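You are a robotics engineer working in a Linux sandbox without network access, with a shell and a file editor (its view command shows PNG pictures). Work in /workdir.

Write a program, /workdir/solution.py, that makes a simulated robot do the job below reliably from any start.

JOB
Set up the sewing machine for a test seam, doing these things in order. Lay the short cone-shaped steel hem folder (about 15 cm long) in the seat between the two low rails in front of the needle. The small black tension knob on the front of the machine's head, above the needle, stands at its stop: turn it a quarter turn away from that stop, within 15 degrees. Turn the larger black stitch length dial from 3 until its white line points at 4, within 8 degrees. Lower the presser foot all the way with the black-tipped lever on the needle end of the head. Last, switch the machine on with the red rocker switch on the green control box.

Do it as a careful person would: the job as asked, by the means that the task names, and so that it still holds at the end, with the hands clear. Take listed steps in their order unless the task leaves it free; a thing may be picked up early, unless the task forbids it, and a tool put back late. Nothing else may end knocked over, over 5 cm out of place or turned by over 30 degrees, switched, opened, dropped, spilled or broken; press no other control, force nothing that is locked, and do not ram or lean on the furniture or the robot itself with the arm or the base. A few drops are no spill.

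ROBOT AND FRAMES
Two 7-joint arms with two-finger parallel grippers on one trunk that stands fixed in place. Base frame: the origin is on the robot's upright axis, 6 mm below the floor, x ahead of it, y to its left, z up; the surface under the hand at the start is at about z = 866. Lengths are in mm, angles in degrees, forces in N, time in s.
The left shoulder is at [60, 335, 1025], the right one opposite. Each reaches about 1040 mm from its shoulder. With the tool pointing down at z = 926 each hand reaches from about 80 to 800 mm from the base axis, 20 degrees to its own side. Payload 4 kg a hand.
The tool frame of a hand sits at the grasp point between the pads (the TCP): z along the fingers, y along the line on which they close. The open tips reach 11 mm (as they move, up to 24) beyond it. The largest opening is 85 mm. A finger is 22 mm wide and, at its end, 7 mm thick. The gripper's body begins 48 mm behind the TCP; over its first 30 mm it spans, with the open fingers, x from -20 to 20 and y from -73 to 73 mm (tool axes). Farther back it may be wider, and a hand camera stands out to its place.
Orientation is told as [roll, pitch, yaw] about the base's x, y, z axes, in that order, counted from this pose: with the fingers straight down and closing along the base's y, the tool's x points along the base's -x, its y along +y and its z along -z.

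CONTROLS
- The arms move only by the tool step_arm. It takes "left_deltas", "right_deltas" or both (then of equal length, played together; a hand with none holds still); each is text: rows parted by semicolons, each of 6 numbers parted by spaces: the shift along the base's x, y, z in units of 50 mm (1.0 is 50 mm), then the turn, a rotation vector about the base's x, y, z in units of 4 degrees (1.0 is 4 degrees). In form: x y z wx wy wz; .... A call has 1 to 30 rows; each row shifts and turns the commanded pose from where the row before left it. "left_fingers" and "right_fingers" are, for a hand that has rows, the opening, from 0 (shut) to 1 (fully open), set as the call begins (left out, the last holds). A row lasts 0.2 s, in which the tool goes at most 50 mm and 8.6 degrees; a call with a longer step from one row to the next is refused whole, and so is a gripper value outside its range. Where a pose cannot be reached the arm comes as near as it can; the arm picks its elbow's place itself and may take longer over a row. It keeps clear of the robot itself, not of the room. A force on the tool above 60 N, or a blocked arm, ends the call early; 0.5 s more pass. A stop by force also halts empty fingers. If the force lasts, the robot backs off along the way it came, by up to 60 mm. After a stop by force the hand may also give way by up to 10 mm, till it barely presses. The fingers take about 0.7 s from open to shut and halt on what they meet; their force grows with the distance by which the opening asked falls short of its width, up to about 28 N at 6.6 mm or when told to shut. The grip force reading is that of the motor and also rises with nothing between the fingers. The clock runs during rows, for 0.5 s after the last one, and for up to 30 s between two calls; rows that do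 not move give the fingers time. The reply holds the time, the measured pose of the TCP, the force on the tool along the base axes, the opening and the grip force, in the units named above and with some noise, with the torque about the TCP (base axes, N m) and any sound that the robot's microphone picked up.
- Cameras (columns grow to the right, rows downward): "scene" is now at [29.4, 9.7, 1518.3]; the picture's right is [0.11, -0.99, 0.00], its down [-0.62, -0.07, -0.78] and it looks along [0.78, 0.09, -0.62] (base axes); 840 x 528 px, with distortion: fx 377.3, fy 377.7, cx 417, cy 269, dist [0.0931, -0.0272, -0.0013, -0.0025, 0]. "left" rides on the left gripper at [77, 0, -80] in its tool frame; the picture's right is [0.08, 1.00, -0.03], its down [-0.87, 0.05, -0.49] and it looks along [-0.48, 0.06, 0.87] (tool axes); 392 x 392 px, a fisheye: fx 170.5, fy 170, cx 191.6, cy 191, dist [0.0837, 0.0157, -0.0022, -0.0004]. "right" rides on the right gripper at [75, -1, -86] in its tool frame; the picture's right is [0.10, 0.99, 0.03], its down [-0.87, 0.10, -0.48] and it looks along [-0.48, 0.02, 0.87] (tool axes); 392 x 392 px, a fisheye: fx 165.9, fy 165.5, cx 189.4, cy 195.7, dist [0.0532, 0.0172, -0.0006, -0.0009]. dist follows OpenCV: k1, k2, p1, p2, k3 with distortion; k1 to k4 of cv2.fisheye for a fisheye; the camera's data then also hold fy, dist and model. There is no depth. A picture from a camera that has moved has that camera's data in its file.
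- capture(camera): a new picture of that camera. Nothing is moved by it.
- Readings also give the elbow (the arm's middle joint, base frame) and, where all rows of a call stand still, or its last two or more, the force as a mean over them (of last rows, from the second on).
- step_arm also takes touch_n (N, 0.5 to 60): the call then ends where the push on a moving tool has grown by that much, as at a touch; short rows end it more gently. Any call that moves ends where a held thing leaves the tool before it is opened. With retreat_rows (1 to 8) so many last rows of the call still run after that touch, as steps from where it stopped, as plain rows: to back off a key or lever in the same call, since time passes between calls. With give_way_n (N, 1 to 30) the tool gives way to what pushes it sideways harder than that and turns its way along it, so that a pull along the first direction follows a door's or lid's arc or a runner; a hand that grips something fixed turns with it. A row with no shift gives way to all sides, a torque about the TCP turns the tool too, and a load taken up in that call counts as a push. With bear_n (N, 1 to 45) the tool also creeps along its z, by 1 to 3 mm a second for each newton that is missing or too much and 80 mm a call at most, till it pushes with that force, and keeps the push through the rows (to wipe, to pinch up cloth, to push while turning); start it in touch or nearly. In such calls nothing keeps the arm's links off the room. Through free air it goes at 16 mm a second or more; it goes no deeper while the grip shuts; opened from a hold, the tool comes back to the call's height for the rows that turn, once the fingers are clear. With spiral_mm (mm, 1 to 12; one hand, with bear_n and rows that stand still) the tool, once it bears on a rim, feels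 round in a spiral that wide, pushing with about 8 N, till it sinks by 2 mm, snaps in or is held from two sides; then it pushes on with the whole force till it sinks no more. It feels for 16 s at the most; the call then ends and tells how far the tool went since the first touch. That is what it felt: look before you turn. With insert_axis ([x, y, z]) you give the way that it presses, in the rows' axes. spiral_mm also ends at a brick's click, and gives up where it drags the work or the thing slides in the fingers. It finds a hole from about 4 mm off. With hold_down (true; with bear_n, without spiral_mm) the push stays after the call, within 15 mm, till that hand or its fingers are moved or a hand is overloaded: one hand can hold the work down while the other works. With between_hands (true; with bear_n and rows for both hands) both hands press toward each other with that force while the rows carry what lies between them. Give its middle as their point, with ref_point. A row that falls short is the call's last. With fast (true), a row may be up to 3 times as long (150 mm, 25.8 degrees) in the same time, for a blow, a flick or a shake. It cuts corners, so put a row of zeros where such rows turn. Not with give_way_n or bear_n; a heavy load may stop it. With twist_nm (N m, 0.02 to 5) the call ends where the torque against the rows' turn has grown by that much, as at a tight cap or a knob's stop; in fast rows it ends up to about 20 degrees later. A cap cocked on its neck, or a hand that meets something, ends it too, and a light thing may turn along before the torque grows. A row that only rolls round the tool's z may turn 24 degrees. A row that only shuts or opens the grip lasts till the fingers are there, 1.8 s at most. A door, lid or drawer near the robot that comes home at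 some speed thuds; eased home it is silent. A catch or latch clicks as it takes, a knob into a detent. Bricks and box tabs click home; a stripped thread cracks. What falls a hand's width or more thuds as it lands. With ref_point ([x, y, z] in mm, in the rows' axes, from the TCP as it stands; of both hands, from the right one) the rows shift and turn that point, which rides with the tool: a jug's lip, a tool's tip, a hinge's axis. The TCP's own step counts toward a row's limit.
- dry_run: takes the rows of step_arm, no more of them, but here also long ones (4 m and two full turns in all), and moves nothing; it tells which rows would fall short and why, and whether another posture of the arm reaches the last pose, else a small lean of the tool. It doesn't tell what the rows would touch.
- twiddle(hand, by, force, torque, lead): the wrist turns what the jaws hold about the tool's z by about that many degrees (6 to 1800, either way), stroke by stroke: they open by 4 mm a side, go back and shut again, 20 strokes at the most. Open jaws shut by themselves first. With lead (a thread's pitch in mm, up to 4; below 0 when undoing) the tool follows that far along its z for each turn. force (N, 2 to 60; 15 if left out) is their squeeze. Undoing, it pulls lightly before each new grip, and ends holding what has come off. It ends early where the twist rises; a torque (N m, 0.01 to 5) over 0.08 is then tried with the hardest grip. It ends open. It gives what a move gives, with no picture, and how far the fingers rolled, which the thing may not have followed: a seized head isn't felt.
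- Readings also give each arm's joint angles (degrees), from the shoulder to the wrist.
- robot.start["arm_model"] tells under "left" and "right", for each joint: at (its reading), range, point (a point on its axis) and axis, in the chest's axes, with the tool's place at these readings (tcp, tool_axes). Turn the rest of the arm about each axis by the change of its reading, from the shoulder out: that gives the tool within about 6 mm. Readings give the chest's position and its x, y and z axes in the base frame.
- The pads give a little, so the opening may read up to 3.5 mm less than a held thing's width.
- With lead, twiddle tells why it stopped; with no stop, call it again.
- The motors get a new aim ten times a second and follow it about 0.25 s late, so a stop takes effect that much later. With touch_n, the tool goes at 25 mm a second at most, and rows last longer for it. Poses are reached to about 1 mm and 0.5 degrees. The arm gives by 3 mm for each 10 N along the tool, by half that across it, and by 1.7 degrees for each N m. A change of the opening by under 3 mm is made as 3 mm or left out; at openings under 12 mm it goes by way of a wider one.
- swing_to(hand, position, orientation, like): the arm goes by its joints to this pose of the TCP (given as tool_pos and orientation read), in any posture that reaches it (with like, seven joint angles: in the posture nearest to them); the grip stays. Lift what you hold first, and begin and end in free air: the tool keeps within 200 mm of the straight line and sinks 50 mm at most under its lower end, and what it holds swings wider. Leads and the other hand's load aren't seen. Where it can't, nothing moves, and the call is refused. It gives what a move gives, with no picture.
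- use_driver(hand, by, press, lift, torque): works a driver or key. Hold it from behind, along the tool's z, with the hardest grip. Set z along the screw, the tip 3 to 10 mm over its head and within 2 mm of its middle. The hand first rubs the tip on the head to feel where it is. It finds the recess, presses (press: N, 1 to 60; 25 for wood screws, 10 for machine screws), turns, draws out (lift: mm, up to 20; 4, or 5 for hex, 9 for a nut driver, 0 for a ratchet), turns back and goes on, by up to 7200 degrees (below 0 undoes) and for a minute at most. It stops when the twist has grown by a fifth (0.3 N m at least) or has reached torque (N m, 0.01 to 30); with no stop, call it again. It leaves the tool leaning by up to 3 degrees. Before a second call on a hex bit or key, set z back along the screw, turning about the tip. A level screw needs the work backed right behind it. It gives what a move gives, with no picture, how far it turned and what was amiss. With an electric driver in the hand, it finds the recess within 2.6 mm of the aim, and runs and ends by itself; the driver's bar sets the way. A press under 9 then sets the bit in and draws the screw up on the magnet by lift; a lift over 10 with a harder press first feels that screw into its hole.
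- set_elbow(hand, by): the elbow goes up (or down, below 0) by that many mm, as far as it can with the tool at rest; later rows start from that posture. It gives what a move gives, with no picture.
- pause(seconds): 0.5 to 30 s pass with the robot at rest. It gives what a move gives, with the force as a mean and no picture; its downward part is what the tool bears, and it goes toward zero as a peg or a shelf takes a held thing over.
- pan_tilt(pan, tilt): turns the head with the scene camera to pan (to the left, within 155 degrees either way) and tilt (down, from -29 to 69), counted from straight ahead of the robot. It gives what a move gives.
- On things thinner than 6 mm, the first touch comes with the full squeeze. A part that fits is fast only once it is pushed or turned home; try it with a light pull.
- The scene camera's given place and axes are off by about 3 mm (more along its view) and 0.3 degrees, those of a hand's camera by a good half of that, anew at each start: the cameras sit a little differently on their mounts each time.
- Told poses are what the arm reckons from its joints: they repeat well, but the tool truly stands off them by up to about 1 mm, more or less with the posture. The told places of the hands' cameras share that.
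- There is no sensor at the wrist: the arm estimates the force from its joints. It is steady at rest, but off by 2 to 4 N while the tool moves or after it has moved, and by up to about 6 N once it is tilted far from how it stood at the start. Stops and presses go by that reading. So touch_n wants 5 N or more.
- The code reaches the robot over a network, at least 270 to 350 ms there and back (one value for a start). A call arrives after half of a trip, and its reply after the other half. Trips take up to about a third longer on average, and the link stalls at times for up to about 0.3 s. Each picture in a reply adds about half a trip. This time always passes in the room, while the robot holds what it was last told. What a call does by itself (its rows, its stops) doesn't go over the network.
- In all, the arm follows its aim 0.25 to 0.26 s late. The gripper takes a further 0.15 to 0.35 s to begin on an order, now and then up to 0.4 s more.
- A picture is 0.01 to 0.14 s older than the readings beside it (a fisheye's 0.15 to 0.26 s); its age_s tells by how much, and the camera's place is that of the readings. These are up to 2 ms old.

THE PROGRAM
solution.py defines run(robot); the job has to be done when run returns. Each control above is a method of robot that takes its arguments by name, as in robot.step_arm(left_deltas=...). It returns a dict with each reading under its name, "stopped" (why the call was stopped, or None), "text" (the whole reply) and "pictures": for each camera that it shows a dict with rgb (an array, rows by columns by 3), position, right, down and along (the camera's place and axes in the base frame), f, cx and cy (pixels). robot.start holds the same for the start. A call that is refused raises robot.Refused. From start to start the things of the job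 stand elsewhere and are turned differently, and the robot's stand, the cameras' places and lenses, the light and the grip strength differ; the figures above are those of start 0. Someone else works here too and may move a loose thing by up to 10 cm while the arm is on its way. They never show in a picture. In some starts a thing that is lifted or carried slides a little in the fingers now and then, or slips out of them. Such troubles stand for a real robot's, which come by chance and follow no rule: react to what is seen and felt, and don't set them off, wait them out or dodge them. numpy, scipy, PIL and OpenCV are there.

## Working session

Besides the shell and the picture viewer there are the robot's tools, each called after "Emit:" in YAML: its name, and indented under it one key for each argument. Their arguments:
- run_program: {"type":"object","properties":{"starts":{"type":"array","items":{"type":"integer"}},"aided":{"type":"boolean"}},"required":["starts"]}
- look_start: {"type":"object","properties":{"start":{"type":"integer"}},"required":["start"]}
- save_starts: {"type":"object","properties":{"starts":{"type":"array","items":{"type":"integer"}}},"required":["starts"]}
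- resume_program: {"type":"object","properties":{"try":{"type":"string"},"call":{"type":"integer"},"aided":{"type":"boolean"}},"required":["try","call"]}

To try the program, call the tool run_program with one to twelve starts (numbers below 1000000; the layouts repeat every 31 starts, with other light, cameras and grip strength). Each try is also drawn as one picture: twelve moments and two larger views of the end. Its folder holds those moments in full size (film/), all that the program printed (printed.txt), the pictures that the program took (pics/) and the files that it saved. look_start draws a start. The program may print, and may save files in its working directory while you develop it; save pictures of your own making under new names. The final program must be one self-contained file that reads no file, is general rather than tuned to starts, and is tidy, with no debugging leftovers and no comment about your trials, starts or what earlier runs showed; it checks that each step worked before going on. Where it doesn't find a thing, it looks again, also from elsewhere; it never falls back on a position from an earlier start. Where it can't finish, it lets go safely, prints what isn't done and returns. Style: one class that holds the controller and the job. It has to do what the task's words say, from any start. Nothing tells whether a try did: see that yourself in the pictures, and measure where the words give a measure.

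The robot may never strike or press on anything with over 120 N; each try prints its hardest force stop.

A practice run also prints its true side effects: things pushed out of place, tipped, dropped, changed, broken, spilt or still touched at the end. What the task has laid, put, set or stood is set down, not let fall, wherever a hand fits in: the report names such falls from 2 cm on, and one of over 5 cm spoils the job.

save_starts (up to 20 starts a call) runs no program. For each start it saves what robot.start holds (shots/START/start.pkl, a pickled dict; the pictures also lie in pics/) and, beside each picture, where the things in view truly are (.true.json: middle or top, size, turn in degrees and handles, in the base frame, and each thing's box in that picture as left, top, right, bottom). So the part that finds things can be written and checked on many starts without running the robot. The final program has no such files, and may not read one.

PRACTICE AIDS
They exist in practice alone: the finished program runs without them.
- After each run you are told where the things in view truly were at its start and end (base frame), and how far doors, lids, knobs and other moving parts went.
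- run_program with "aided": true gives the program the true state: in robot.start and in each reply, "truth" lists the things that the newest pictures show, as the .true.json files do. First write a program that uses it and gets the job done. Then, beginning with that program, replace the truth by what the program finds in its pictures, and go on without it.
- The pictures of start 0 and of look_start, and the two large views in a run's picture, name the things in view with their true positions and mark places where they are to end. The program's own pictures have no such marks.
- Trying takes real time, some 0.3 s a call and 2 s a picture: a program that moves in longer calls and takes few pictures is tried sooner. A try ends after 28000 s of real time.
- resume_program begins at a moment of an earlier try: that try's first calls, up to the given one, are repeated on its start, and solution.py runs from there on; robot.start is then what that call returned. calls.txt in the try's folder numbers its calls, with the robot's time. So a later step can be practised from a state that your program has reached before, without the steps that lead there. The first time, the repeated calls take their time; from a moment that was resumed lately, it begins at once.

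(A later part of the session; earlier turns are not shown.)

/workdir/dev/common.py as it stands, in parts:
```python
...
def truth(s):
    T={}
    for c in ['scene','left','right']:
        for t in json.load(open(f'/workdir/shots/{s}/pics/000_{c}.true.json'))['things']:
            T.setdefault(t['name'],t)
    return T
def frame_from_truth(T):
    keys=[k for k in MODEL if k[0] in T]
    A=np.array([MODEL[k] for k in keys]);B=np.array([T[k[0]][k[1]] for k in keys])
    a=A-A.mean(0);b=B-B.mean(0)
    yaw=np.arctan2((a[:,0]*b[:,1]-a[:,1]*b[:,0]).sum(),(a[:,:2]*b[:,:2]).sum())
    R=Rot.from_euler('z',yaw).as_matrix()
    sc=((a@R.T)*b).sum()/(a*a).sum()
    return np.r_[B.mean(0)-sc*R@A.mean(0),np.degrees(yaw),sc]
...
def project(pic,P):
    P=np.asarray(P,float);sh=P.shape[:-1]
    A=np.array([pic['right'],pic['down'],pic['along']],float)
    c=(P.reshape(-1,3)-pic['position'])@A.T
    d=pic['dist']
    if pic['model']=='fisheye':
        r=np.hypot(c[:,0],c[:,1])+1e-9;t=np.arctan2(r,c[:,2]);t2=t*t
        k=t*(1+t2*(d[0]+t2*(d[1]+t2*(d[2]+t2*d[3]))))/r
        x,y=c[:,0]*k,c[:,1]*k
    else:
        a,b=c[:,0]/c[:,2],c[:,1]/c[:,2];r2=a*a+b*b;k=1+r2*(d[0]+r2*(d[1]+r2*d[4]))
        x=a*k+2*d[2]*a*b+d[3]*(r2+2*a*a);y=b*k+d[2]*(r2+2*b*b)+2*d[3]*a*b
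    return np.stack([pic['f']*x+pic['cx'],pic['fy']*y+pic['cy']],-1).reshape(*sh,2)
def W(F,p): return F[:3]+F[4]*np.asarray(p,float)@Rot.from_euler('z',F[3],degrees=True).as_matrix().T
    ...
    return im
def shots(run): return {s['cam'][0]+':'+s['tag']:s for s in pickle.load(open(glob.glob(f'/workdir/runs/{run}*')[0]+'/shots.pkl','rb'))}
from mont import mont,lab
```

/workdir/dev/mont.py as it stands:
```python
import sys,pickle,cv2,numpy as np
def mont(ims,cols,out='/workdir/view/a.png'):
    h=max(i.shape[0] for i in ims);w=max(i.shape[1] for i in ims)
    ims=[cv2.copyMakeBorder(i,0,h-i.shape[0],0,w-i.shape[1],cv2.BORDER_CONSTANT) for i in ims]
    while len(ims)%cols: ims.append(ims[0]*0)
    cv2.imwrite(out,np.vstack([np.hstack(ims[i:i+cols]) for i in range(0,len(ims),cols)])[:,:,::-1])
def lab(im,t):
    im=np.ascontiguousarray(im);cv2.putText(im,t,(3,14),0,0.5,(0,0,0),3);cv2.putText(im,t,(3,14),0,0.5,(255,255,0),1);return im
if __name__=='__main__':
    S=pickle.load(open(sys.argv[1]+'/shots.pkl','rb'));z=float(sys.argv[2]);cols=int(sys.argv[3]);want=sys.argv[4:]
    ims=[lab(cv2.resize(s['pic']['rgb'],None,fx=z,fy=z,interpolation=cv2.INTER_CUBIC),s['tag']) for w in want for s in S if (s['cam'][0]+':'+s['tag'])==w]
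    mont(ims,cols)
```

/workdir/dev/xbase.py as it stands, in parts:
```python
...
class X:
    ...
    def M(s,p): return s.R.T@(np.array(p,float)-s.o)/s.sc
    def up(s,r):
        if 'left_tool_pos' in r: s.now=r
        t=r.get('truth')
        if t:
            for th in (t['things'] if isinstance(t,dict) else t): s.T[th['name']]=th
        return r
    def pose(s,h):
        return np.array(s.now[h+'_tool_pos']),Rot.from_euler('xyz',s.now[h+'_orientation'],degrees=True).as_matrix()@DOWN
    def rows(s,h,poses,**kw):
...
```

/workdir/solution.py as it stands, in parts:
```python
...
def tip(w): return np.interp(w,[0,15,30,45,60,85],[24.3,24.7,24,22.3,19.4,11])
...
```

View /workdir/view/a.png

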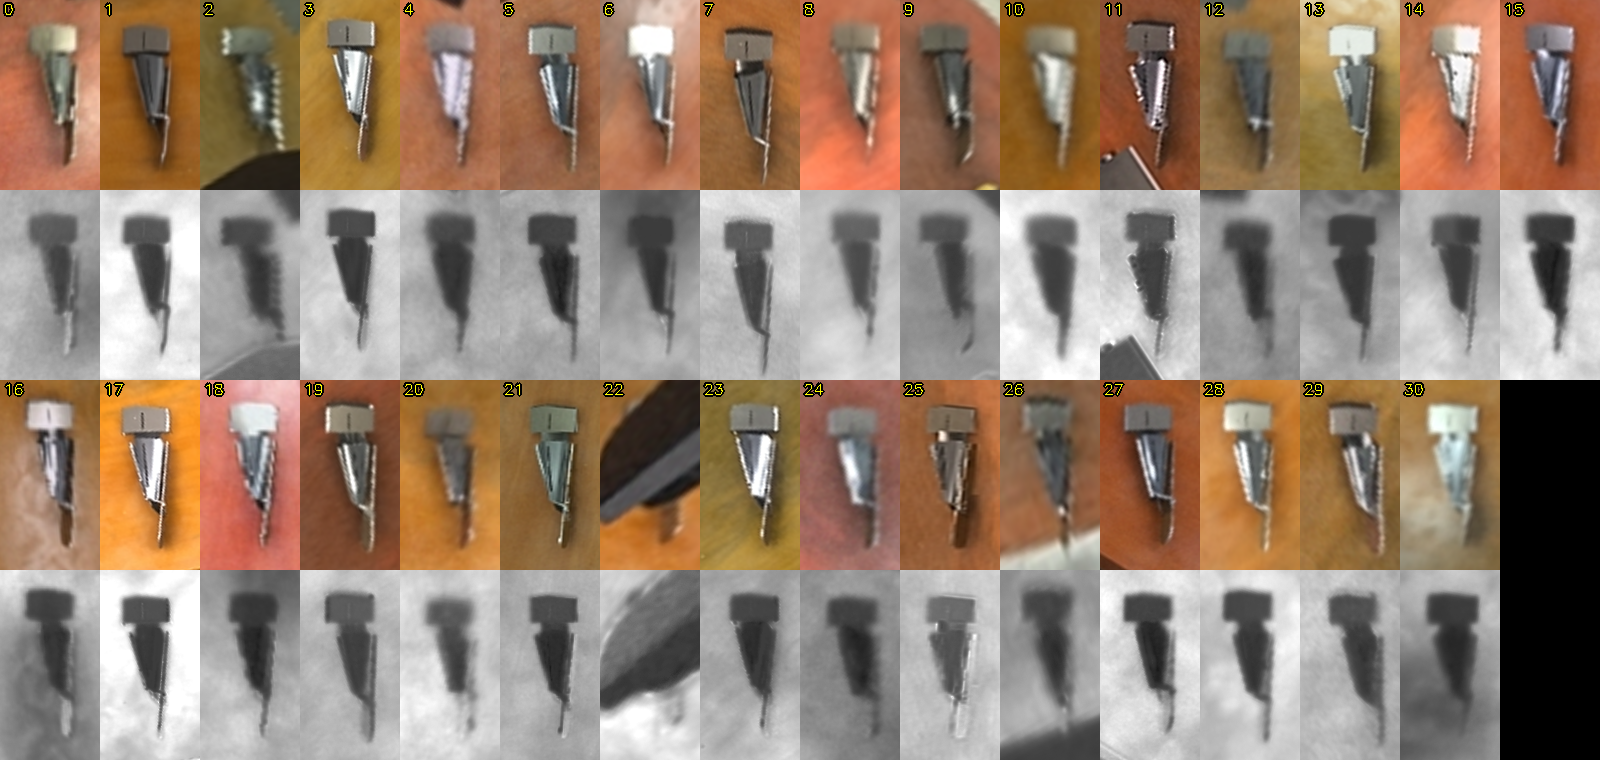

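```bash
cd /workdir/dev && cat > geo.py <<'E'
"""offline: fit the machine's feature geometry from pictures with known frames"""
from common import *
from scipy.optimize import least_squares
from scipy.ndimage import gaussian_filter1d
import sys
def unit(v): v=np.asarray(v,float); return v/np.linalg.norm(v,axis=-1,keepdims=True)
DARK,PALE,RED=(1,0,0),(0.8,0,-1),(-1,1,0)
def edge(a,b,out,n,tone,bulge=0):
    a,b=np.array(a,float),np.array(b,float)
    return [np.r_[a+(b-a)*(i+.5)/n,unit(b-a),out,tone,bulge] for i in range(n)]
def rect(c,u,v,nu,nv,tone,bulge=0):
    c,u,v=map(np.array,(c,u,v))
    return [r for a,b,n in((u,v,nu),(v,u,nv)) for s in(1,-1) for r in edge(c+s*b-.85*a,c+s*b+.85*a,s*unit(b),n,tone,bulge)]
def rim(c,r,bulge,n,gap):
    o=[]
    for a in np.radians(np.linspace(gap,360-gap,n)):
        out=np.array([0,np.sin(a),np.cos(a)]);o.append(np.r_[c+out*(r-bulge),np.cross(out,[1,0,0]),out,DARK,bulge])
    return o
G=dict(lx=18,ly=-122,lz=183.2,lw=58,lh=15.8,kx=-14.5,kr=11.3,kb=3,dx=-21,dr=20,db=3.5,bx=-39.5,bz=.8,bl=167,br=-309,rh=2.5,rl=18,rw=9,rb=2)
def model(g):
    t=np.radians(12);u=np.array([np.cos(t),0,np.sin(t)]);n=np.array([-np.sin(t),0,np.cos(t)])
    parts=[rect([g['lx'],g['ly'],g['lz']],[0,g['lw'],0],[0,0,g['lh']],10,4,DARK),
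    rim(np.array([g['kx'],-.15,114]),g['kr'],g['kb'],14,75),rim(np.array([g['dx'],-236.5,123.7]),g['dr'],g['db'],18,20),
    edge([g['bx'],160,g['bz']],[g['bx'],65,g['bz']],[-1,0,0],6,PALE)+edge([g['bx'],-50,g['bz']],[g['bx'],-300,g['bz']],[-1,0,0],12,PALE),
    edge([-35,g['bl'],g['bz']],[135,g['bl'],g['bz']],[0,1,0],8,PALE)+edge([-36,g['br'],g['bz']],[-10,g['br'],g['bz']],[0,-1,0],3,PALE),
    rect(np.array([-45,-371.3,43.5])+n*g['rh'],u*g['rl'],[0,g['rw'],0],4,2,RED,g['rb'])]
    return np.array(sum(parts,[])),np.concatenate([[i]*len(p) for i,p in enumerate(parts)])
def fix(pic,m):
    A=np.array([pic['right'],pic['down'],pic['along']]);B=Rot.from_rotvec(m[3:],degrees=True).as_matrix()@A
    return dict(pic,position=pic['position']+m[:3]@A,right=B[0],down=B[1],along=B[2])
def inview(pic,F,O):
    R=Rot.from_euler('z',F[3],degrees=True).as_matrix()
    P=W(F,O[:,:3]);m=unit(np.cross(O[:,3:6]@R.T,P-pic['position']));m*=np.sign((m*(O[:,6:9]@R.T)).sum(1))[:,None]
    P=P+m*O[:,12:]*F[4];uv=project(pic,P)
    return P,uv,unit(project(pic,P+m)-uv)
def measure(s,pic,O,reach):
    P,uv,n=inview(pic,s['F'],O)
    ok=(unit(P-pic['position'])@pic['along']>0.5)&(uv>5).all(1)&(uv<np.array(pic['rgb'].shape[1::-1])-6).all(1)
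    if s['cam']!='scene':
        h=s['cam'];R=Rot.from_euler('xyz',s['now'][h+'_orientation'],degrees=True).as_matrix()@np.diag([-1,1,-1]);p=np.array(s['now'][h+'_tool_pos'])
        c=(pic['position']-p)@R;d=(P-pic['position'])@R;k=(-12-c[0])/np.minimum(d[:,0],-1e-6);ok&=(c[2]+k*d[:,2]>30)
    t=np.arange(-reach-3,reach+3.01,.25);q=(uv[:,None]+n[:,None]*t[:,None]).astype(np.float32)
    rgb=cv2.remap(pic['rgb'].astype(np.float32),q[...,0],q[...,1],cv2.INTER_LINEAR)
    g=gaussian_filter1d((rgb*O[:,None,9:12]).sum(2),3,order=1,axis=1)[:,12:-12]*4/(rgb.mean((1,2))+10)[:,None]
    i=g.argmax(1);ok&=(g.max(1)>.08)&(i>0)&(i<g.shape[1]-1)
    return ok,uv+n*t[12:-12][i][:,None],n
if __name__=='__main__':
    S=[]
    for r in sys.argv[1:]:
        for s in pickle.load(open(glob.glob(f'/workdir/runs/{r}*')[0]+'/shots.pkl','rb')):
            if s['tag'] in('f','turn','lv','sw','sw1') or (r=='003' and s['cam']=='right') or s['cam']=='scene':continue
            s['key']=r+s['cam'];S.append(s)
    keys=sorted({s['key'] for s in S});g0=np.array(list(G.values()),float);ng=len(g0)
    x=np.r_[g0,np.zeros(6*len(keys))]
    for reach in(6,3,2,2):
        O,part=model(dict(zip(G,x)));M=x[ng:].reshape(-1,6)
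        obs=[measure(s,fix(s['pic'],M[keys.index(s['key'])]),O,reach) for s in S]
        def res(x,split=False):
            O,_=model(dict(zip(G,x)));M=x[ng:].reshape(-1,6);r=[]
            for s,(ok,uv,n) in zip(S,obs):
                r.append(((inview(fix(s['pic'],M[keys.index(s['key'])]),s['F'],O)[1]-uv)*n).sum(1)[ok])
            if split:return r
            r=np.concatenate(r);r=np.sign(r)*np.sqrt(.25*np.log1p(r*r/.25))
            return np.r_[r,(M/[2,2,2,.2,.2,.2]).ravel()*.7,(x[:ng]-g0)/10]
        x=least_squares(res,x,max_nfev=15).x
    print({k:round(float(v),1) for k,v in zip(G,x)})
    np.set_printoptions(precision=2)
    for k,m in zip(keys,x[ng:].reshape(-1,6)):print(k,m)
    for s,r,o in zip(S,res(x,True),obs):
        if len(r):print(s['key'],s['tag'][:12],len(r),'%.2f'%np.median(abs(r)),[('%d:%.1f'%((part[o[0]]==i).sum(),np.median(abs(r[part[o[0]]==i]))) if (part[o[0]]==i).any() else '') for i in range(6)])
E
time python3 geo.py 003 004 005 | tr -d "'" | awk 'NR<8 || NR%3==0'
```

```text
{lx: 8.5, ly: -112.8, lz: 183.5, lw: 53.4, lh: 14.5, kx: -15.4, kr: 11.6, kb: 4.4, dx: -19.6, dr: 20.5, db: 3.9, bx: -38.8, bz: 0.8, bl: 166.7, br: -303.3, rh: 3.0, rl: 12.2, rw: 3.0, rb: 8.0}
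003left [-0.36 -1.55  1.99  0.22 -0.13 -0.06]
004left [-0.27  2.48 -1.08 -0.05 -0.25 -0.22]
004right [ 1.26 -0.28  0.57  0.22 -0.14 -0.1 ]
005left [-1.53 -0.05  1.16  0.21  0.16 -0.27]
005right [-0.14  0.96  2.26  0.06 -0.14 -0.14]
003left m45 98 0.24 [28:0.2, 14:0.2, 15:0.2, 18:0.0, 11:0.0, 12:0.2]
003left front 61 0.25 [28:0.3, 14:0.2, 17:0.2, , 2:0.5, ]
003left lever2 79 0.24 [28:0.0, 13:0.2, 15:0.2, 9:0.0, 2:0.1, 12:0.2]
004right diallow 60 0.25 [28:0.2, 10:0.3, 18:0.2, , 4:0.2, ]
004right dial0 49 0.25 [28:0.2, 5:0.5, 16:0.3, , , ]
004right switch 27 0.24 [, , 1:0.2, 11:0.2, 3:0.5, 12:0.3]
004left knob-45 42 0.49 [17:0.3, 13:0.7, , 4:1.2, 8:0.4, ]
004left knoblow 35 0.25 [17:0.3, 13:0.7, , , 5:0.2, ]
005left fold45 42 0.12 [, 13:0.2, , 18:0.0, 11:0.2, ]
005left prethread te 46 0.49 [21:0.5, 13:0.7, , 4:0.6, 8:0.2, ]
005right poststitch l 48 0.26 [28:0.3, , 17:0.3, , , 3:0.2]
005right sw0 37 0.16 [, , 10:0.2, 12:0.1, 3:0.0, 12:0.4]
real	0m16.812s
user	0m21.430s
sys	0m0.156s
```

```bash
cd /workdir/dev && cat > sol.py <<'E'
"""Set up the sewing machine for a test seam.

Places on the machine are given in its own frame: the origin lies on the table
under the foot of the tension knob, x points away from the operator, y to the
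left and z up. The frame's place, heading and scale are fitted to the pictures.
A pose is a pair (position, rotation matrix) in the base frame. The folder's lie
is (x, y, heading) in the machine's frame, the heading being that of its tip.
"""
import itertools

import cv2
import numpy as np
from scipy.ndimage import gaussian_filter1d, maximum_filter
from scipy.spatial.transform import Rotation

X, Y, Z = np.eye(3)

# ------------------------------------------------------------------- geometry


def unit(v):
    v = np.asarray(v, float)
    return v / (np.linalg.norm(v, axis=-1, keepdims=True) + 1e-12)


def wrap(degrees):
    return (degrees + 180) % 360 - 180


def turn(axis, degrees):
    return Rotation.from_rotvec(unit(axis) * degrees, degrees=True).as_matrix()


def turn_between(start, end):
    return Rotation.from_matrix(end @ start.T).as_rotvec(degrees=True)


def pointing(pitch, heading=0.0, roll=0.0):
    """Tool axes for fingers that point pitch below level, the camera on top."""
    return turn(Z, heading) @ turn(Y, pitch) @ np.c_[Z, -Y, X] @ turn(Z, roll)


def to_base(frame, points):
    """Machine points in the base frame; frame is (x, y, z, heading, scale)."""
    return frame[:3] + frame[4] * np.asarray(points, float) @ turn(Z, frame[3]).T


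def project(picture, points):
    """Pixels at which a picture shows points of the base frame."""
    x, y, z = np.moveaxis((points - picture["position"]) @ picture["axes"].T, -1, 0)
    k = picture["dist"]
    if picture["model"] == "fisheye":
        r = np.hypot(x, y) + 1e-9
        t = np.arctan2(r, z)
        gain = t * np.polyval([k[3], k[2], k[1], k[0], 1], t * t) / r
        u, v = x * gain, y * gain
    else:
        z = np.maximum(z, 0.5 * np.hypot(x, y) + 1e-9)
        x, y = x / z, y / z
        r2 = x * x + y * y
        gain = np.polyval([k[4], k[1], k[0], 1], r2)
        u = x * gain + 2 * k[2] * x * y + k[3] * (r2 + 2 * x * x)
        v = y * gain + 2 * k[3] * x * y + k[2] * (r2 + 2 * y * y)
    return np.stack([picture["f"] * u + picture["cx"], picture["fy"] * v + picture["cy"]], -1)


def ray_through(picture, pixel):
    """Direction in the base frame in which a pixel looks."""
    ray = Z.copy()
    for _ in range(30):
        miss = pixel - project(picture, picture["position"] + ray @ picture["axes"])
        ray[:2] += 0.8 * miss / picture["f"]
    return unit(ray @ picture["axes"])


def colours_at(picture, pixels):
    return cv2.remap(picture["rgb"], pixels.astype(np.float32), None, cv2.INTER_LINEAR,
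                     borderMode=cv2.BORDER_REPLICATE)


def in_sight(picture, points):
    """Which points lie within the picture and not behind the camera's own gripper."""
    pixels, rays = project(picture, points), unit(points - picture["position"])
    size = np.array(picture["rgb"].shape[1::-1])
    seen = ((pixels > 4) & (pixels < size - 5)).all(-1) & (rays @ picture["axes"][2] > 0.4)
    if picture["model"] == "fisheye":
        seen &= np.linalg.norm(pixels - [picture["cx"], picture["cy"]], axis=-1) < 0.47 * size[0]
    if "tool" in picture:
        position, axes = picture["tool"]
        eye, rays = (picture["position"] - position) @ axes, rays @ axes
        past = eye + rays * ((-FINGER_HALF - eye[0]) / np.minimum(rays[..., :1], -1e-6))
        beyond = past[..., 2] > tip_length(picture["opening"]) + 7
        between = (np.abs(past[..., 1]) < picture["opening"] / 2 - 3) & (past[..., 2] > -20)
        seen &= beyond | between
    return seen


def tip_length(opening):
    """How far the finger tips reach beyond the TCP."""
    return np.interp(opening, [0, 15, 30, 45, 60, 85], [24.3, 24.7, 24.0, 22.3, 19.4, 11.0])


# An outline is an array of edge samples. Each row holds a point, the edge's
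# direction, its outward normal, the colour mix that rises outward, and the
# radius to which the edge is rounded.


def line(start, end, outward, count, tone, rounding=0.0):
    start, end = np.array(start, float), np.array(end, float)
    return np.array([np.r_[start + (end - start) * (i + 0.5) / count, unit(end - start),
                           outward, tone, rounding] for i in range(count)])


def rectangle(middle, half_length, half_width, counts, tone, rounding=0.0):
    sides = (half_length, half_width, counts[0]), (half_width, half_length, counts[1])
    return np.vstack([line(middle + sign * out - 0.85 * along, middle + sign * out + 0.85 * along,
                           sign * unit(out), count, tone, rounding)
                      for along, out, count in sides for sign in (1, -1)])


def rim(middle, diameter, count, gap, rounding=4.0):
    """Rim of a black knob, but for gap degrees to both sides of its top."""
    normals = [turn(X, angle) @ Z for angle in np.linspace(gap, 360 - gap, count)]
    return np.array([np.r_[middle + n * (diameter / 2 - rounding), np.cross(n, X), n, DARK, rounding]
                     for n in normals])


def rocker_outline(angle):
    axes = turn(Y, angle)
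    return rectangle(ROCKER + 3 * axes[:, 2], 18 * axes[:, 0], 9 * Y, (4, 3), RED, 2.0)


def paddle_outline(angle):
    axes = turn(Y, angle)
    return rectangle(LEVER_PIVOT + axes @ [-68, 0, -29], 11 * axes[:, 0], 9 * Y, (4, 4), DARK, 3.0)


def silhouette(picture, frame, outline):
    """An outline as a camera sees it: base points and their outward normals."""
    heading = turn(Z, frame[3])
    points = to_base(frame, outline[:, :3])
    normals = unit(np.cross(outline[:, 3:6] @ heading.T, points - picture["position"]))
    normals[(normals * (outline[:, 6:9] @ heading.T)).sum(1) < 0] *= -1
    return points + normals * outline[:, 12:] * frame[4], normals


def contrast(picture, frame, outline, margin, shifts=np.zeros((1, 3))):
    """How well (up to 1) an outline shows in a picture, for each of some shifts."""
    points, normals = silhouette(picture, frame, outline)
    points = points + shifts[:, None]
    outer = colours_at(picture, project(picture, points + margin * normals))
    inner = colours_at(picture, project(picture, points - margin * normals))
    rise = ((outer - inner) * outline[:, 9:12]).sum(-1) / ((outer + inner).mean(-1) / 2 + 10)
    return (np.tanh(rise / 0.4) * in_sight(picture, points)).mean(1)


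def find_edges(picture, frame, outline, reach):
    """The outline's samples with an edge within reach pixels, and the pixels of these edges."""
    points, normals = silhouette(picture, frame, outline)
    pixels = project(picture, points)
    across = unit(project(picture, points + normals) - pixels)
    steps = np.arange(-10 * reach - 25, 10 * reach + 26) / 10
    colours = colours_at(picture, pixels[:, None] + across[:, None] * steps[:, None])
    profile = (colours * outline[:, None, 9:12]).sum(2) / (colours.mean((1, 2)) + 10)[:, None]
    slope = 10 * gaussian_filter1d(profile, 7, axis=1, order=1)[:, 25:-25]
    best = slope.argmax(1)
    found = in_sight(picture, points) & (slope.max(1) > 0.08) & (best > 0) & (best < 20 * reach)
    return outline[found], (pixels + across * steps[best + 25, None])[found], across[found]


# ------------------------------------------------------------------ the robot

SIDE = {"left": 1, "right": -1}
FINGERS_DOWN = np.diag([-1.0, 1.0, -1.0])
FULL_OPENING = 85.0
FINGER_HALF = 11.0
# Balls (x, y, z, radius in the tool's frame) around the gripper, the wrist and the cameras.
HAND_BALLS = np.array([[0, 38, -50, 30], [0, -38, -50, 30], [0, 0, -100, 44], [0, 0, -170, 48],
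                       [0, 0, -240, 50], [0, 0, -310, 55], [77, 0, -85, 24], [58, 0, -170, 32]], float)
# How far a camera may sit from its told place: shifts in mm, then turns in degrees.
MOUNT_PLAY = {"scene": [3, 3, 5, 0.3, 0.3, 0.3], "left": [2, 2, 2.5, 0.2, 0.2, 0.2],
              "right": [2, 2, 2.5, 0.2, 0.2, 0.2]}

# ---------------------------------------------------------------- the machine

DARK, PALE, RED = (1, 0, 0), (0.8, 0, -1), (-1, 1, 0)
BENCH_HEIGHT = 860.0
LABEL = np.array([8.5, -112.8, 183.5])
KNOB, KNOB_DIAMETER = np.array([-15.4, -0.15, 114.0]), 23.2
DIAL, DIAL_DIAMETER = np.array([-19.6, -236.5, 123.7]), 41.0
DIAL_FACE = -24.5
DIAL_MARK_4 = 20.0  # degrees clockwise from upright
LEVER_PIVOT = np.array([68.0, 76.0, 118.9])
ROCKER, ROCKER_TILT = np.array([-45.0, -371.3, 43.5]), 12.0
SEAT = np.array([-50.0, 7.6, 0.0])
MACHINE_OUTLINE = np.vstack([
    rectangle(LABEL, 53.4 * Y, 14.5 * Z, (10, 4), DARK),
    rim(KNOB, KNOB_DIAMETER, 14, 75),
    rim(DIAL, DIAL_DIAMETER, 18, 20),
    line([-38.8, 160, 0.8], [-38.8, 65, 0.8], -X, 6, PALE),
    line([-38.8, -50, 0.8], [-38.8, -295, 0.8], -X, 12, PALE),
    line([-35, 166.7, 0.8], [135, 166.7, 0.8], Y, 8, PALE),
    line([-36, -303.3, 0.8], [-10, -303.3, 0.8], -Y, 3, PALE),
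    rocker_outline(-ROCKER_TILT)])
# Boxes (low and high corner) around the head, the arm, the pillar and the control box.
MACHINE_BOXES = np.array([[[-20, -18, 80], [95, 90, 235]], [[5, -300, 135], [90, 0, 270]],
                          [[-45, -370, 0], [110, -180, 270]], [[-90, -450, 0], [0, -345, 55]]], float)

# ----------------------------------------------------------------- the folder

FOLDER_GRIP, FOLDER_WIDTH = np.array([-25.0, 5.0, 0.0]), 38.0
CARRY_HEIGHT = 38.0


class SewingSetup:
    """The controller and the job. A step that fails raises RuntimeError."""

    def __init__(self, robot):
        self.robot = robot
        self.now = robot.start
        self.arms = {hand: self.measure_arm(hand) for hand in SIDE}
        between_hands = self.pose("left")[0] + self.pose("right")[0]
        self.bearing = np.degrees(np.arctan2(between_hands[1], between_hands[0]))
        self.hand = None  # the hand at work; the other one is parked
        self.entry = None  # the pose, high and clear, by which it comes and goes
        self.holds_folder = False
        self.frame = None
        self.mounts = {camera: np.zeros(6) for camera in MOUNT_PLAY}
        self.sightings = []
        self.knob_turned = 0.0

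    # ------------------------------------------------------------- the job

    def run(self):
        steps = [("find the machine", self.find_machine),
                 ("lay the hem folder in its seat", self.seat_folder),
                 ("turn the tension knob", self.turn_knob),
                 ("set the stitch length dial to 4", self.set_dial),
                 ("lower the presser foot", self.lower_foot),
                 ("switch the machine on", self.switch_on)]
        for index, (name, step) in enumerate(steps):
            if not any(self.attempt(name, step) for _ in range(3)):
                print("Not done:", "; ".join(name for name, _ in steps[index:]))
                return
        self.attempt("withdraw the hand", self.withdraw)
        print("The machine is set up.")

    def attempt(self, name, step):
        """Whether a step went through. After a failure the hand lets go and backs off."""
        for action in (step, self.let_go):
            try:
                action()
                return action is step
            except (RuntimeError, self.robot.Refused) as trouble:
                print(f"Trouble while trying to {name}: {trouble}")
        return False

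    def turn_knob(self):
        """The knob bears no mark, so its turn is counted by the wrist that holds it."""
        self.face_control(KNOB, KNOB_DIAMETER, 90 - self.knob_turned)
        try:
            self.twist_control(KNOB, KNOB_DIAMETER, 90 - self.knob_turned, 10.0)
        finally:
            self.knob_turned += self.twisted
        if abs(self.knob_turned - 90) > 5:
            raise RuntimeError(f"the knob has turned by {self.knob_turned:.0f} degrees")

    def set_dial(self):
        picture = self.face_control(DIAL, DIAL_DIAMETER, 40)
        for _ in range(4):
            missing = wrap(DIAL_MARK_4 - self.dial_angle(picture))
            if abs(missing) < 3.5:
                return
            self.twist_control(DIAL, DIAL_DIAMETER, missing, 6.0)
            picture = self.look_at_machine()
        raise RuntimeError("the dial's line does not point at 4")

    def lower_foot(self):
        def at(x, z):
            return self.fingertip_pose([x, LEVER_PIVOT[1] + 1, z], 30)

        arc = [(14, 184), (13, 168), (10, 160), (6, 150), (2, 138), (0, 125), (0, 101)]
        self.engage([at(-140, 250), at(-90, 95), at(*arc[0]), at(*arc[-1])])
        self.move([at(-90, 95)], opening=0)
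        self.look_at_machine()
        self.move([at(-45, 186), at(*arc[0])], step=20)
        self.move([at(*point) for point in arc[1:]], step=5, exact=False)
        stopped = self.press_home(at(0, 96.5)[0][2], 3.5)
        self.shift(25 * Z)
        self.move([at(-50, 115), at(-90, 95)], step=20)
        angle = self.best_angle(self.look_at_machine(), paddle_outline, range(-4, 64, 2))
        if not stopped or angle > 6:
            raise RuntimeError("the lever is not at its lower stop")

    def switch_on(self):
        def at(x, z):
            return self.fingertip_pose(ROCKER + [x, 0, z], pitch)

        for pitch in (60, 52, 45, 38):
            route = [at(-110, 200), at(-75, 35), at(12.5, 3)]
            if self.postures(route, strain=6):
                break
        self.engage(route)
        self.move([at(-40, 70)], opening=0)
        self.look_at_machine()
        self.move([at(-75, 35)])
        self.look_at_machine()
        self.move([at(12.5, 28), at(12.5, 13)], step=15)
        self.press_home(at(12.5, 3)[0][2], 2.0)
        self.shift(30 * Z)
        self.move([at(-75, 35)], step=20)
        if self.best_angle(self.capture(self.hand), rocker_outline, range(-16, 17, 2)) < 4:
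            raise RuntimeError("the rocker has not tipped to I")

    # ------------------------------------------------ knobs, lever, switch

    def control_pose(self, middle, back, roll):
        """Level on a knob's axis, with the TCP back mm in front of a point of it."""
        axes = pointing(0, self.frame[3], roll)
        return to_base(self.frame, middle) - back * axes[:, 2], axes

    def face_control(self, middle, diameter, degrees):
        """Bring a hand before a knob, and look at it from both ends of the turn."""
        entry = self.control_pose([0, middle[1], 250], 160, degrees / 2)
        views = [self.control_pose(middle, 58, roll) for roll in (degrees / 2, -degrees / 2)]
        stroke = [self.control_pose(middle, 14, roll) for roll in (-degrees / 2, degrees / 2)]
        self.engage([entry] + views + stroke)
        picture = self.look_at_machine()
        for view in views:
            self.move([view], opening=diameter * self.frame[4] + 18)
            picture = self.look_at_machine()
        return picture

    def twist_control(self, middle, diameter, degrees, overlap):
        """Turn a knob clockwise, gripped with the tips overlap mm beyond its middle."""
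        self.twisted = 0.0
        width = diameter * self.frame[4]
        back = tip_length(width) - overlap
        self.move([self.control_pose(middle, back + 30, -degrees / 2)], opening=width + 18)
        self.move([self.control_pose(middle, back, -degrees / 2)], step=5, touch_n=12)
        if abs(self.grip(0) - width) > 4:
            raise RuntimeError("the fingers did not close on the knob")
        before = self.pose()[1]
        axis = turn(Z, self.frame[3]) @ X
        count = int(abs(degrees) / 4) + 1
        self.play([np.r_[0, 0, 0, axis * degrees / count]] * count)
        if abs(self.opening() - width) > 4:
            raise RuntimeError("the knob slipped from the fingers")
        self.twisted = turn_between(before, self.pose()[1]) @ axis
        self.grip(width + 18)
        self.shift((back - 58) * axis)

    def fingertip_pose(self, point, pitch):
        """Shut fingers with the lower edge of their tips at a point of the machine."""
        axes = pointing(pitch, self.frame[3])
        return to_base(self.frame, point) - axes @ [-FINGER_HALF, 0, tip_length(0)], axes

    def press_home(self, stop_height, tolerance):
        """Press down bit by bit; whether the tool came to a stop at that height or at a click."""
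        heights, clicked = [self.pose()[0][2]], False
        for _ in range(16):
            reply = self.shift(-2.5 * Z, step=1.25)
            clicked |= "click" in str(reply.get("heard"))
            heights.append(self.pose()[0][2])
            stalled = len(heights) > 2 and heights[-3] - heights[-1] < 1.2
            if stalled and (clicked or heights[-1] < stop_height + tolerance):
                return True
            force = np.linalg.norm(self.now[self.hand + "_ft_force"])
            if reply["stopped"] or force > 48 or heights[-1] < stop_height - 8:
                break
        return False

    # ---------------------------------------------------------- the folder

    def seat_folder(self):
        lie = None
        for _ in range(10):
            if lie is None:
                lie = self.search_folder()
            lie = self.shift_folder(lie)
            if lie is not None and self.is_seated(lie):
                return
        raise RuntimeError("the folder does not lie between the rails")

    @staticmethod
    def is_seated(lie):
        along, across, heading = lie - SEAT
        return abs(along) < 14 and abs(across) + 0.6 * abs(wrap(heading)) < 11

    def grip_pose(self, lie, hold, height=0.0, back=0.0):
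        """The tool at the cone's wide end, with the tips' lowest corner at that height."""
        heading = turn(Z, self.frame[3] + lie[2])
        axes = heading @ hold
        spot = to_base(self.frame, [lie[0], lie[1], 0]) + heading @ FOLDER_GRIP * self.frame[4]
        corner = -FINGER_HALF * np.clip(4 * axes[2, 0], -1, 1)
        position = spot - axes @ [corner, 0, tip_length(FOLDER_WIDTH * self.frame[4]) + back]
        return position + (height + 26 * abs(axes[2, 1])) * Z, axes

    def plan_shift(self, lie):
        """A hold, a goal and a route: into the seat, or else to a lie from which that can be done."""
        options = []
        if abs(lie[2]) < 32:
            options += [(pointing(pitch), SEAT) for pitch in (55, 48, 42)]
        spot = np.array([-230.0, SEAT[1]])
        headings = [0, np.clip(lie[2], -22, 22), lie[2] / 2, lie[2]]
        for lean, heading, pitch, facing in itertools.product(
                (0, 12, -12), headings, (90, 70, 50), (0, 180)):
            options.append((turn(X, lean) @ pointing(pitch, facing), np.r_[spot, heading]))
        for strain, (hold, goal) in itertools.product((6, np.inf), options):
            carry = [self.grip_pose(lie + (goal - lie) * part, hold, CARRY_HEIGHT)
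                     for part in np.linspace(0, 1, 5)]
            above = [min(lie[0], -200), lie[1], lie[2]]
            route = [self.grip_pose(above, hold, 210), self.grip_pose(lie, hold, back=75),
                     self.grip_pose(lie, hold), *carry, self.grip_pose(goal, hold)]
            if min(map(self.clearance, route)) > 4 and self.postures(route, strain):
                return hold, goal, route
        raise RuntimeError("no hand can take the folder where it lies")

    def shift_folder(self, lie):
        """Pick the folder up and lay it down once; how it lies then, or None if not seen."""
        hold, goal, route = self.plan_shift(lie)
        self.engage(route)
        planned = lie
        for _ in range(4):
            self.move([self.grip_pose(lie, hold, back=75)], opening=FULL_OPENING)
            aimed, lie = lie, self.spot_folder(self.look_at_machine(), lie, 150)
            if lie is None or self.apart(lie, planned) > 35:
                return lie
            if self.apart(lie, aimed) < 6:
                break
        if self.is_seated(lie):
            return lie
        if self.pick_folder(lie, hold) and self.carry_folder(lie, goal, hold):
            lie = goal
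        self.release_folder()
        position, axes = self.pose()
        self.move([(position - 55 * axes[:, 2], axes)], opening=FULL_OPENING)
        return self.spot_folder(self.look_at_machine(), lie, 150)

    @staticmethod
    def apart(lie, other):
        return np.linalg.norm(lie[:2] - other[:2]) + abs(wrap(lie[2] - other[2]))

    def pick_folder(self, lie, hold):
        """Feel for the table, grip just above it and lift; whether the folder came along."""
        width = FOLDER_WIDTH * self.frame[4]
        growth = (tip_length(width + 18) - tip_length(width)) * hold[2, 2]
        self.move([self.grip_pose(lie, hold, 24)], step=20, opening=width + 18)
        self.move([self.grip_pose(lie, hold, 5)], step=4, exact=False, touch_n=7)
        if not self.now["stopped"]:
            self.shift(-18 * Z, step=1.5, touch_n=6)
        if self.pose()[0][2] > self.grip_pose(lie, hold, 6)[0][2]:
            return False
        self.shift((growth + 1.5) * Z)
        self.holds_folder = self.grip(0) > 5
        if abs(self.opening() - width) > 8:
            return False
        self.shift(CARRY_HEIGHT * Z)
        return self.still_holds()

    def still_holds(self):
        self.holds_folder = self.opening() > 5
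        return self.holds_folder and not self.now["stopped"]

    def carry_folder(self, lie, goal, hold):
        """Carry the folder low over the table; whether it is still held above its goal."""
        way = [self.grip_pose(lie + (goal - lie) * part, hold, CARRY_HEIGHT) for part in (0.5, 1)]
        self.move(way, step=20, turn=6, exact=False)
        return self.still_holds()

    def release_folder(self):
        """Set down what is held, open a little and lift the fingers off."""
        if self.holds_folder and self.grip(0) > 5:
            self.shift(-(CARRY_HEIGHT + 15) * Z, step=2, touch_n=6)
        self.grip(max(self.opening(), FOLDER_WIDTH * self.frame[4]) + 10)
        self.holds_folder = False
        self.shift(25 * Z)

    def let_go(self):
        if self.hand is None:
            return
        if self.holds_folder:
            self.release_folder()
        elif self.opening() > 5:
            self.grip(self.opening() + 15)
        self.shift(-45 * self.pose()[1][:, 2])
        self.withdraw()

    # -------------------------------------------------------------- seeing

    def capture(self, camera):
        """A picture with its camera's place, corrected by what is known of its mount."""
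        shot = self.robot.capture(camera=camera)["pictures"][camera]
        picture = dict(shot, camera=camera, rgb=np.asarray(shot["rgb"], np.float32),
                       told=(np.array(shot["position"]),
                             np.array([shot["right"], shot["down"], shot["along"]])))
        if camera in SIDE:
            picture.update(tool=self.pose(camera), opening=self.now[camera + "_grip_width"])
        return self.mounted(picture, self.mounts[camera])

    @staticmethod
    def mounted(picture, mount):
        position, axes = picture["told"]
        return dict(picture, position=position + mount[:3] @ axes,
                    axes=Rotation.from_rotvec(mount[3:], degrees=True).as_matrix() @ axes)

    def head_views(self):
        """Pictures from the head with both arms aside: ahead first, then around."""
        for pan, tilt in ((0, 42), (-20, 50), (20, 50), (-50, 40), (50, 40)):
            self.now = self.robot.pan_tilt(pan=float(self.bearing + pan), tilt=tilt)
            yield self.capture("scene")

    def find_machine(self):
        """Find the machine from the head, then measure its distance and size from a hand."""
        self.withdraw()
        for hand in sorted(SIDE, key=lambda hand: SIDE[hand] * self.bearing):
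            self.park(hand)
        for picture in self.head_views():
            self.sightings = []
            score, self.frame = self.guess_frame(picture)
            if score > 0.4 and self.align(picture, (4, 2)):
                break
        else:
            raise RuntimeError("the machine is not in sight")
        views = [(to_base(self.frame, place), pointing(pitch, self.frame[3], roll))
                 for place, pitch, roll in (([-250, -20, 230], 45, 0), ([-190, -150, 190], 35, 20),
                                            ([-150, 10, 160], 40, -20))]
        self.engage(views)
        for view in views:
            self.move([view], opening=FULL_OPENING)
            picture = self.capture(self.hand)
            shifts = 3.0 * np.array(list(itertools.product(range(-8, 9), repeat=3)))
            scores = contrast(picture, self.frame, MACHINE_OUTLINE, 4, shifts)
            self.frame[:3] += shifts[np.argmax(scores - 0.001 * np.linalg.norm(shifts, axis=1))]
            if not self.align(picture, (5, 3, 2)):
                raise RuntimeError("the hand's camera does not show the machine where expected")

    @staticmethod
    def guess_frame(picture):
        """Try the greenest spots as the maker's label; the best score and its frame."""
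        blurred = cv2.GaussianBlur(picture["rgb"], (0, 0), sigmaX=9, sigmaY=3) + 15
        green = np.log(blurred[..., 1] / blurred[..., 0])
        rows, columns = np.nonzero(green == maximum_filter(green, 21))
        offsets = np.array(list(itertools.product([0], range(-30, 31, 6), (-5, 0, 5))))
        guesses = [(0.0, None)]
        for peak in np.argsort(-green[rows, columns])[:8]:
            ray = ray_through(picture, np.array([columns[peak], rows[peak]]))
            if not -0.8 < ray[2] < -0.2:
                continue
            bearing = np.degrees(np.arctan2(ray[1], ray[0]))
            for scale, heading in itertools.product(np.arange(0.89, 1.125, 0.01),
                                                    bearing + np.arange(-42, 43, 3.5)):
                distance = ((BENCH_HEIGHT + LABEL[2]) * scale - picture["position"][2]) / ray[2]
                frame = np.r_[picture["position"] + distance * ray, heading, scale]
                frame[:3] = to_base(frame, -LABEL)
                shifts = offsets @ turn(Z, heading).T
                scores = contrast(picture, frame, MACHINE_OUTLINE, 5, shifts)
                frame[:3] += shifts[scores.argmax()]
                guesses.append((scores.max(), frame))
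        return max(guesses, key=lambda guess: guess[0])

    def look_at_machine(self):
        """A picture from the hand at work, which also refines the machine's frame."""
        picture = self.capture(self.hand)
        self.align(picture, (4, 2))
        return self.mounted(picture, self.mounts[self.hand])

    def align(self, picture, reaches):
        """Add a picture to the fit; whether enough of the machine's edges were found in it."""
        earlier = self.sightings, self.frame, self.mounts
        for reach in reaches:
            picture = self.mounted(picture, self.mounts[picture["camera"]])
            edges = find_edges(picture, self.frame, MACHINE_OUTLINE, reach)
            expected = in_sight(picture, to_base(self.frame, MACHINE_OUTLINE[:, :3])).sum()
            if len(edges[0]) < max(15, 0.5 * expected):
                self.sightings, self.frame, self.mounts = earlier
                return False
            self.sightings = earlier[0] + [(picture, *edges)]
            self.fit()
        return True

    def fit(self):
        """Fit the machine's frame and the cameras' mounts to all edges seen so far."""
        play = np.concatenate(list(MOUNT_PLAY.values()))

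        def misses(state):
            frame, mounts = state[:5], dict(zip(MOUNT_PLAY, state[5:].reshape(-1, 6)))
            parts = [state[5:] / play, [(frame[2] - BENCH_HEIGHT * frame[4]) / 25]]
            for picture, outline, pixels, across in self.sightings:
                picture = self.mounted(picture, mounts[picture["camera"]])
                drawn = project(picture, silhouette(picture, frame, outline)[0])
                parts.append(((drawn - pixels) * across).sum(1))
            return np.concatenate(parts)

        state = np.concatenate([self.frame, *self.mounts.values()])
        for softness in (3.0, 1.5, 0.8, 0.8):
            miss = misses(state)
            slopes = np.array([misses(state + d) - miss for d in 1e-4 * np.eye(len(state))]).T / 1e-4
            weights = 1 / np.sqrt(1 + (miss / softness) ** 2)
            weights[:len(play) + 1] = 1
            state = state - np.linalg.lstsq(slopes * weights[:, None], miss * weights, rcond=None)[0]
        self.frame, self.mounts = state[:5], dict(zip(MOUNT_PLAY, state[5:].reshape(-1, 6)))

    def best_angle(self, picture, outline_at, angles):
        """The angle at which a hinged part's outline fits the picture best."""
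        shifts = np.array(list(itertools.product((-0.8, 0.8), repeat=3)))
        return max(angles, key=lambda angle: contrast(
            picture, self.frame, outline_at(angle), 1.5, shifts).max())

    def dial_angle(self, picture):
        """Where the dial's white line points, in degrees clockwise from upright."""
        right, up = np.meshgrid(*[np.arange(-17, 17.1, 0.25)] * 2)
        face = np.stack([np.full_like(up, DIAL_FACE), DIAL[1] - right, DIAL[2] + up], -1)
        grey = colours_at(picture, project(picture, to_base(self.frame, face))).mean(-1)
        ridge = cv2.morphologyEx(grey, cv2.MORPH_TOPHAT, np.ones((25, 25))) * (np.hypot(right, up) < 16.5)
        patches = cv2.connectedComponents((ridge > ridge.max() / 2).astype(np.uint8))[1]
        spots = np.c_[right.ravel(), up.ravel()][patches.ravel() == patches.flat[ridge.argmax()]]
        outward = unit(spots.mean(0))
        along = np.linalg.svd(spots - spots.mean(0), full_matrices=False)[2][0]
        if ridge.max() < 20 or abs(along @ outward) < 0.96:
            raise RuntimeError("the dial's white line is not to be seen")
        return np.degrees(np.arctan2(*(outward + along * np.sign(along @ outward))))

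    # -------------------------------------------------------------- moving

    def pose(self, hand=None):
        hand = hand or self.hand
        turned = Rotation.from_euler("xyz", self.now[hand + "_orientation"], degrees=True)
        return np.array(self.now[hand + "_tool_pos"], float), turned.as_matrix() @ FINGERS_DOWN

    def opening(self):
        return self.now[self.hand + "_grip_width"]

    def play(self, rows, opening=None, **options):
        """Run rows of shifts (mm) and turns (degrees) with the hand at work, till one is stopped."""
        if opening is not None:
            options[self.hand + "_fingers"] = float(np.clip(opening / FULL_OPENING, 0, 1))
        rows = np.array(rows) / [50, 50, 50, 4, 4, 4]
        for first in range(0, len(rows), 30):
            text = "; ".join(" ".join(f"{v:.4f}" for v in row) for row in rows[first:first + 30])
            self.now = self.robot.step_arm(**{self.hand + "_deltas": text}, **options)
            if self.now["stopped"]:
                break
        return self.now

    def grip(self, opening):
        self.play(np.zeros((4, 6)), opening)
        return self.opening()

    def shift(self, by, step=10.0, **options):
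        count = max(1, int(np.ceil(np.linalg.norm(by) / step)))
        return self.play([np.r_[by / count, 0, 0, 0]] * count, **options)

    def move(self, poses, step=35.0, turn=7.0, exact=True, **options):
        """Go straight from pose to pose; if exact, it is a failure not to arrive."""
        rows = []
        for start, end in zip([self.pose()] + poses, poses):
            row = np.r_[end[0] - start[0], turn_between(start[1], end[1])]
            count = int(max(np.linalg.norm(row[:3]) / step, np.linalg.norm(row[3:]) / turn)) + 1
            rows += [row / count] * count
        self.play(rows, **options)
        if exact and not self.is_at(poses[-1], self.hand):
            raise RuntimeError(f"the {self.hand} hand fell short ({self.now['stopped']})")

    def is_at(self, pose, hand):
        position, axes = self.pose(hand)
        return np.linalg.norm(position - pose[0]) < 6 and np.linalg.norm(turn_between(axes, pose[1])) < 4

    def swing(self, hand, pose, joints):
        """Whether the arm went by its joints to that pose."""
        orientation = Rotation.from_matrix(pose[1] @ FINGERS_DOWN).as_euler("xyz", degrees=True)
        try:
            self.now = self.robot.swing_to(hand=hand, position=pose[0].tolist(),
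                                           orientation=orientation.tolist(), like=joints.tolist())
        except self.robot.Refused:
            return False
        return self.is_at(pose, hand)

    def park(self, hand):
        """Put a hand high at its own side, out of the head's view and the other arm's way."""
        for spread in (48, 38):
            bearing = SIDE[hand] * (max(SIDE[hand] * self.bearing, 14) + spread)
            pose = turn(Z, bearing) @ [560, 0, 1220], pointing(80, bearing - 25 * SIDE[hand])
            if any(self.swing(hand, pose, joints) for _, _, joints in self.postures([pose], hands=[hand])):
                self.hand = None if hand == self.hand else self.hand
                return
        raise RuntimeError(f"the {hand} arm cannot move aside")

    def withdraw(self):
        """Take the hand at work up and away from the machine."""
        if self.hand is not None:
            position, axes = self.pose()
            x, y, z = self.to_machine(position)
            self.move([(to_base(self.frame, [min(x, -150), y, max(z, 235)]), axes)], exact=False)

    def engage(self, route):
        """Bring the hand that suits a route best to its first pose, which lies high and clear."""
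        self.withdraw()
        for _, hand, joints in self.postures(route):
            if self.hand is not None and (hand != self.hand or not self.swings_clear(hand, joints)):
                self.park(self.hand)
            if self.swings_clear(hand, joints):
                self.hand = hand
                if self.swing(hand, route[0], joints):
                    return
        raise RuntimeError("neither arm reaches there")

    # ------------------------------------------------------------ planning

    def to_machine(self, points):
        return (points - self.frame[:3]) @ turn(Z, self.frame[3]) / self.frame[4]

    def clearance(self, pose):
        """Least distance between the hand's body and the machine."""
        middles = self.to_machine(pose[0] + HAND_BALLS[:, :3] @ pose[1].T)[:, None]
        gaps = middles - np.clip(middles, MACHINE_BOXES[:, 0], MACHINE_BOXES[:, 1])
        return (np.linalg.norm(gaps, axis=2) * self.frame[4] - HAND_BALLS[:, 3:]).min()

    def measure_arm(self, hand):
        """The arm as a ball shoulder, an elbow and a ball wrist, upright at zero readings."""
        model = self.robot.start["arm_model"][hand]
        chain = np.array([*model["point"][1::2], model["tcp"]])
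        turned, signs = np.eye(3), []
        for axis, angle in zip(model["axis"], model["at"]):
            signs.append(np.sign(np.sum(turned.T @ axis)))
            turned = turn(axis, angle) @ turned
        return {"shoulder": chain[0] + self.robot.start["chest position"],
                "lengths": np.linalg.norm(np.diff(chain, axis=0), axis=1), "signs": np.array(signs),
                "tool": turned.T @ np.array(model["tool_axes"]).T, "range": np.array(model["range"])}

    def joints_for(self, hand, pose, swivel, near):
        """Joint angles, nearest to near, with the elbow swivel degrees outward from on top."""
        arm = self.arms[hand]
        upper, fore, tool = arm["lengths"]
        wrist = pose[0] - tool * pose[1][:, 2] - arm["shoulder"]
        span, ahead = np.linalg.norm(wrist), unit(wrist)
        if not upper - fore < span < upper + fore - 4:
            return None
        along = (upper ** 2 - fore ** 2 + span ** 2) / (2 * span)
        aside = turn(ahead, -SIDE[hand] * swivel) @ unit(Z - ahead * ahead[2])
        elbow = along * ahead + np.sqrt(upper ** 2 - along ** 2) * aside
        links = unit(elbow), unit(wrist - elbow)
        hinge = unit(np.cross(*links))
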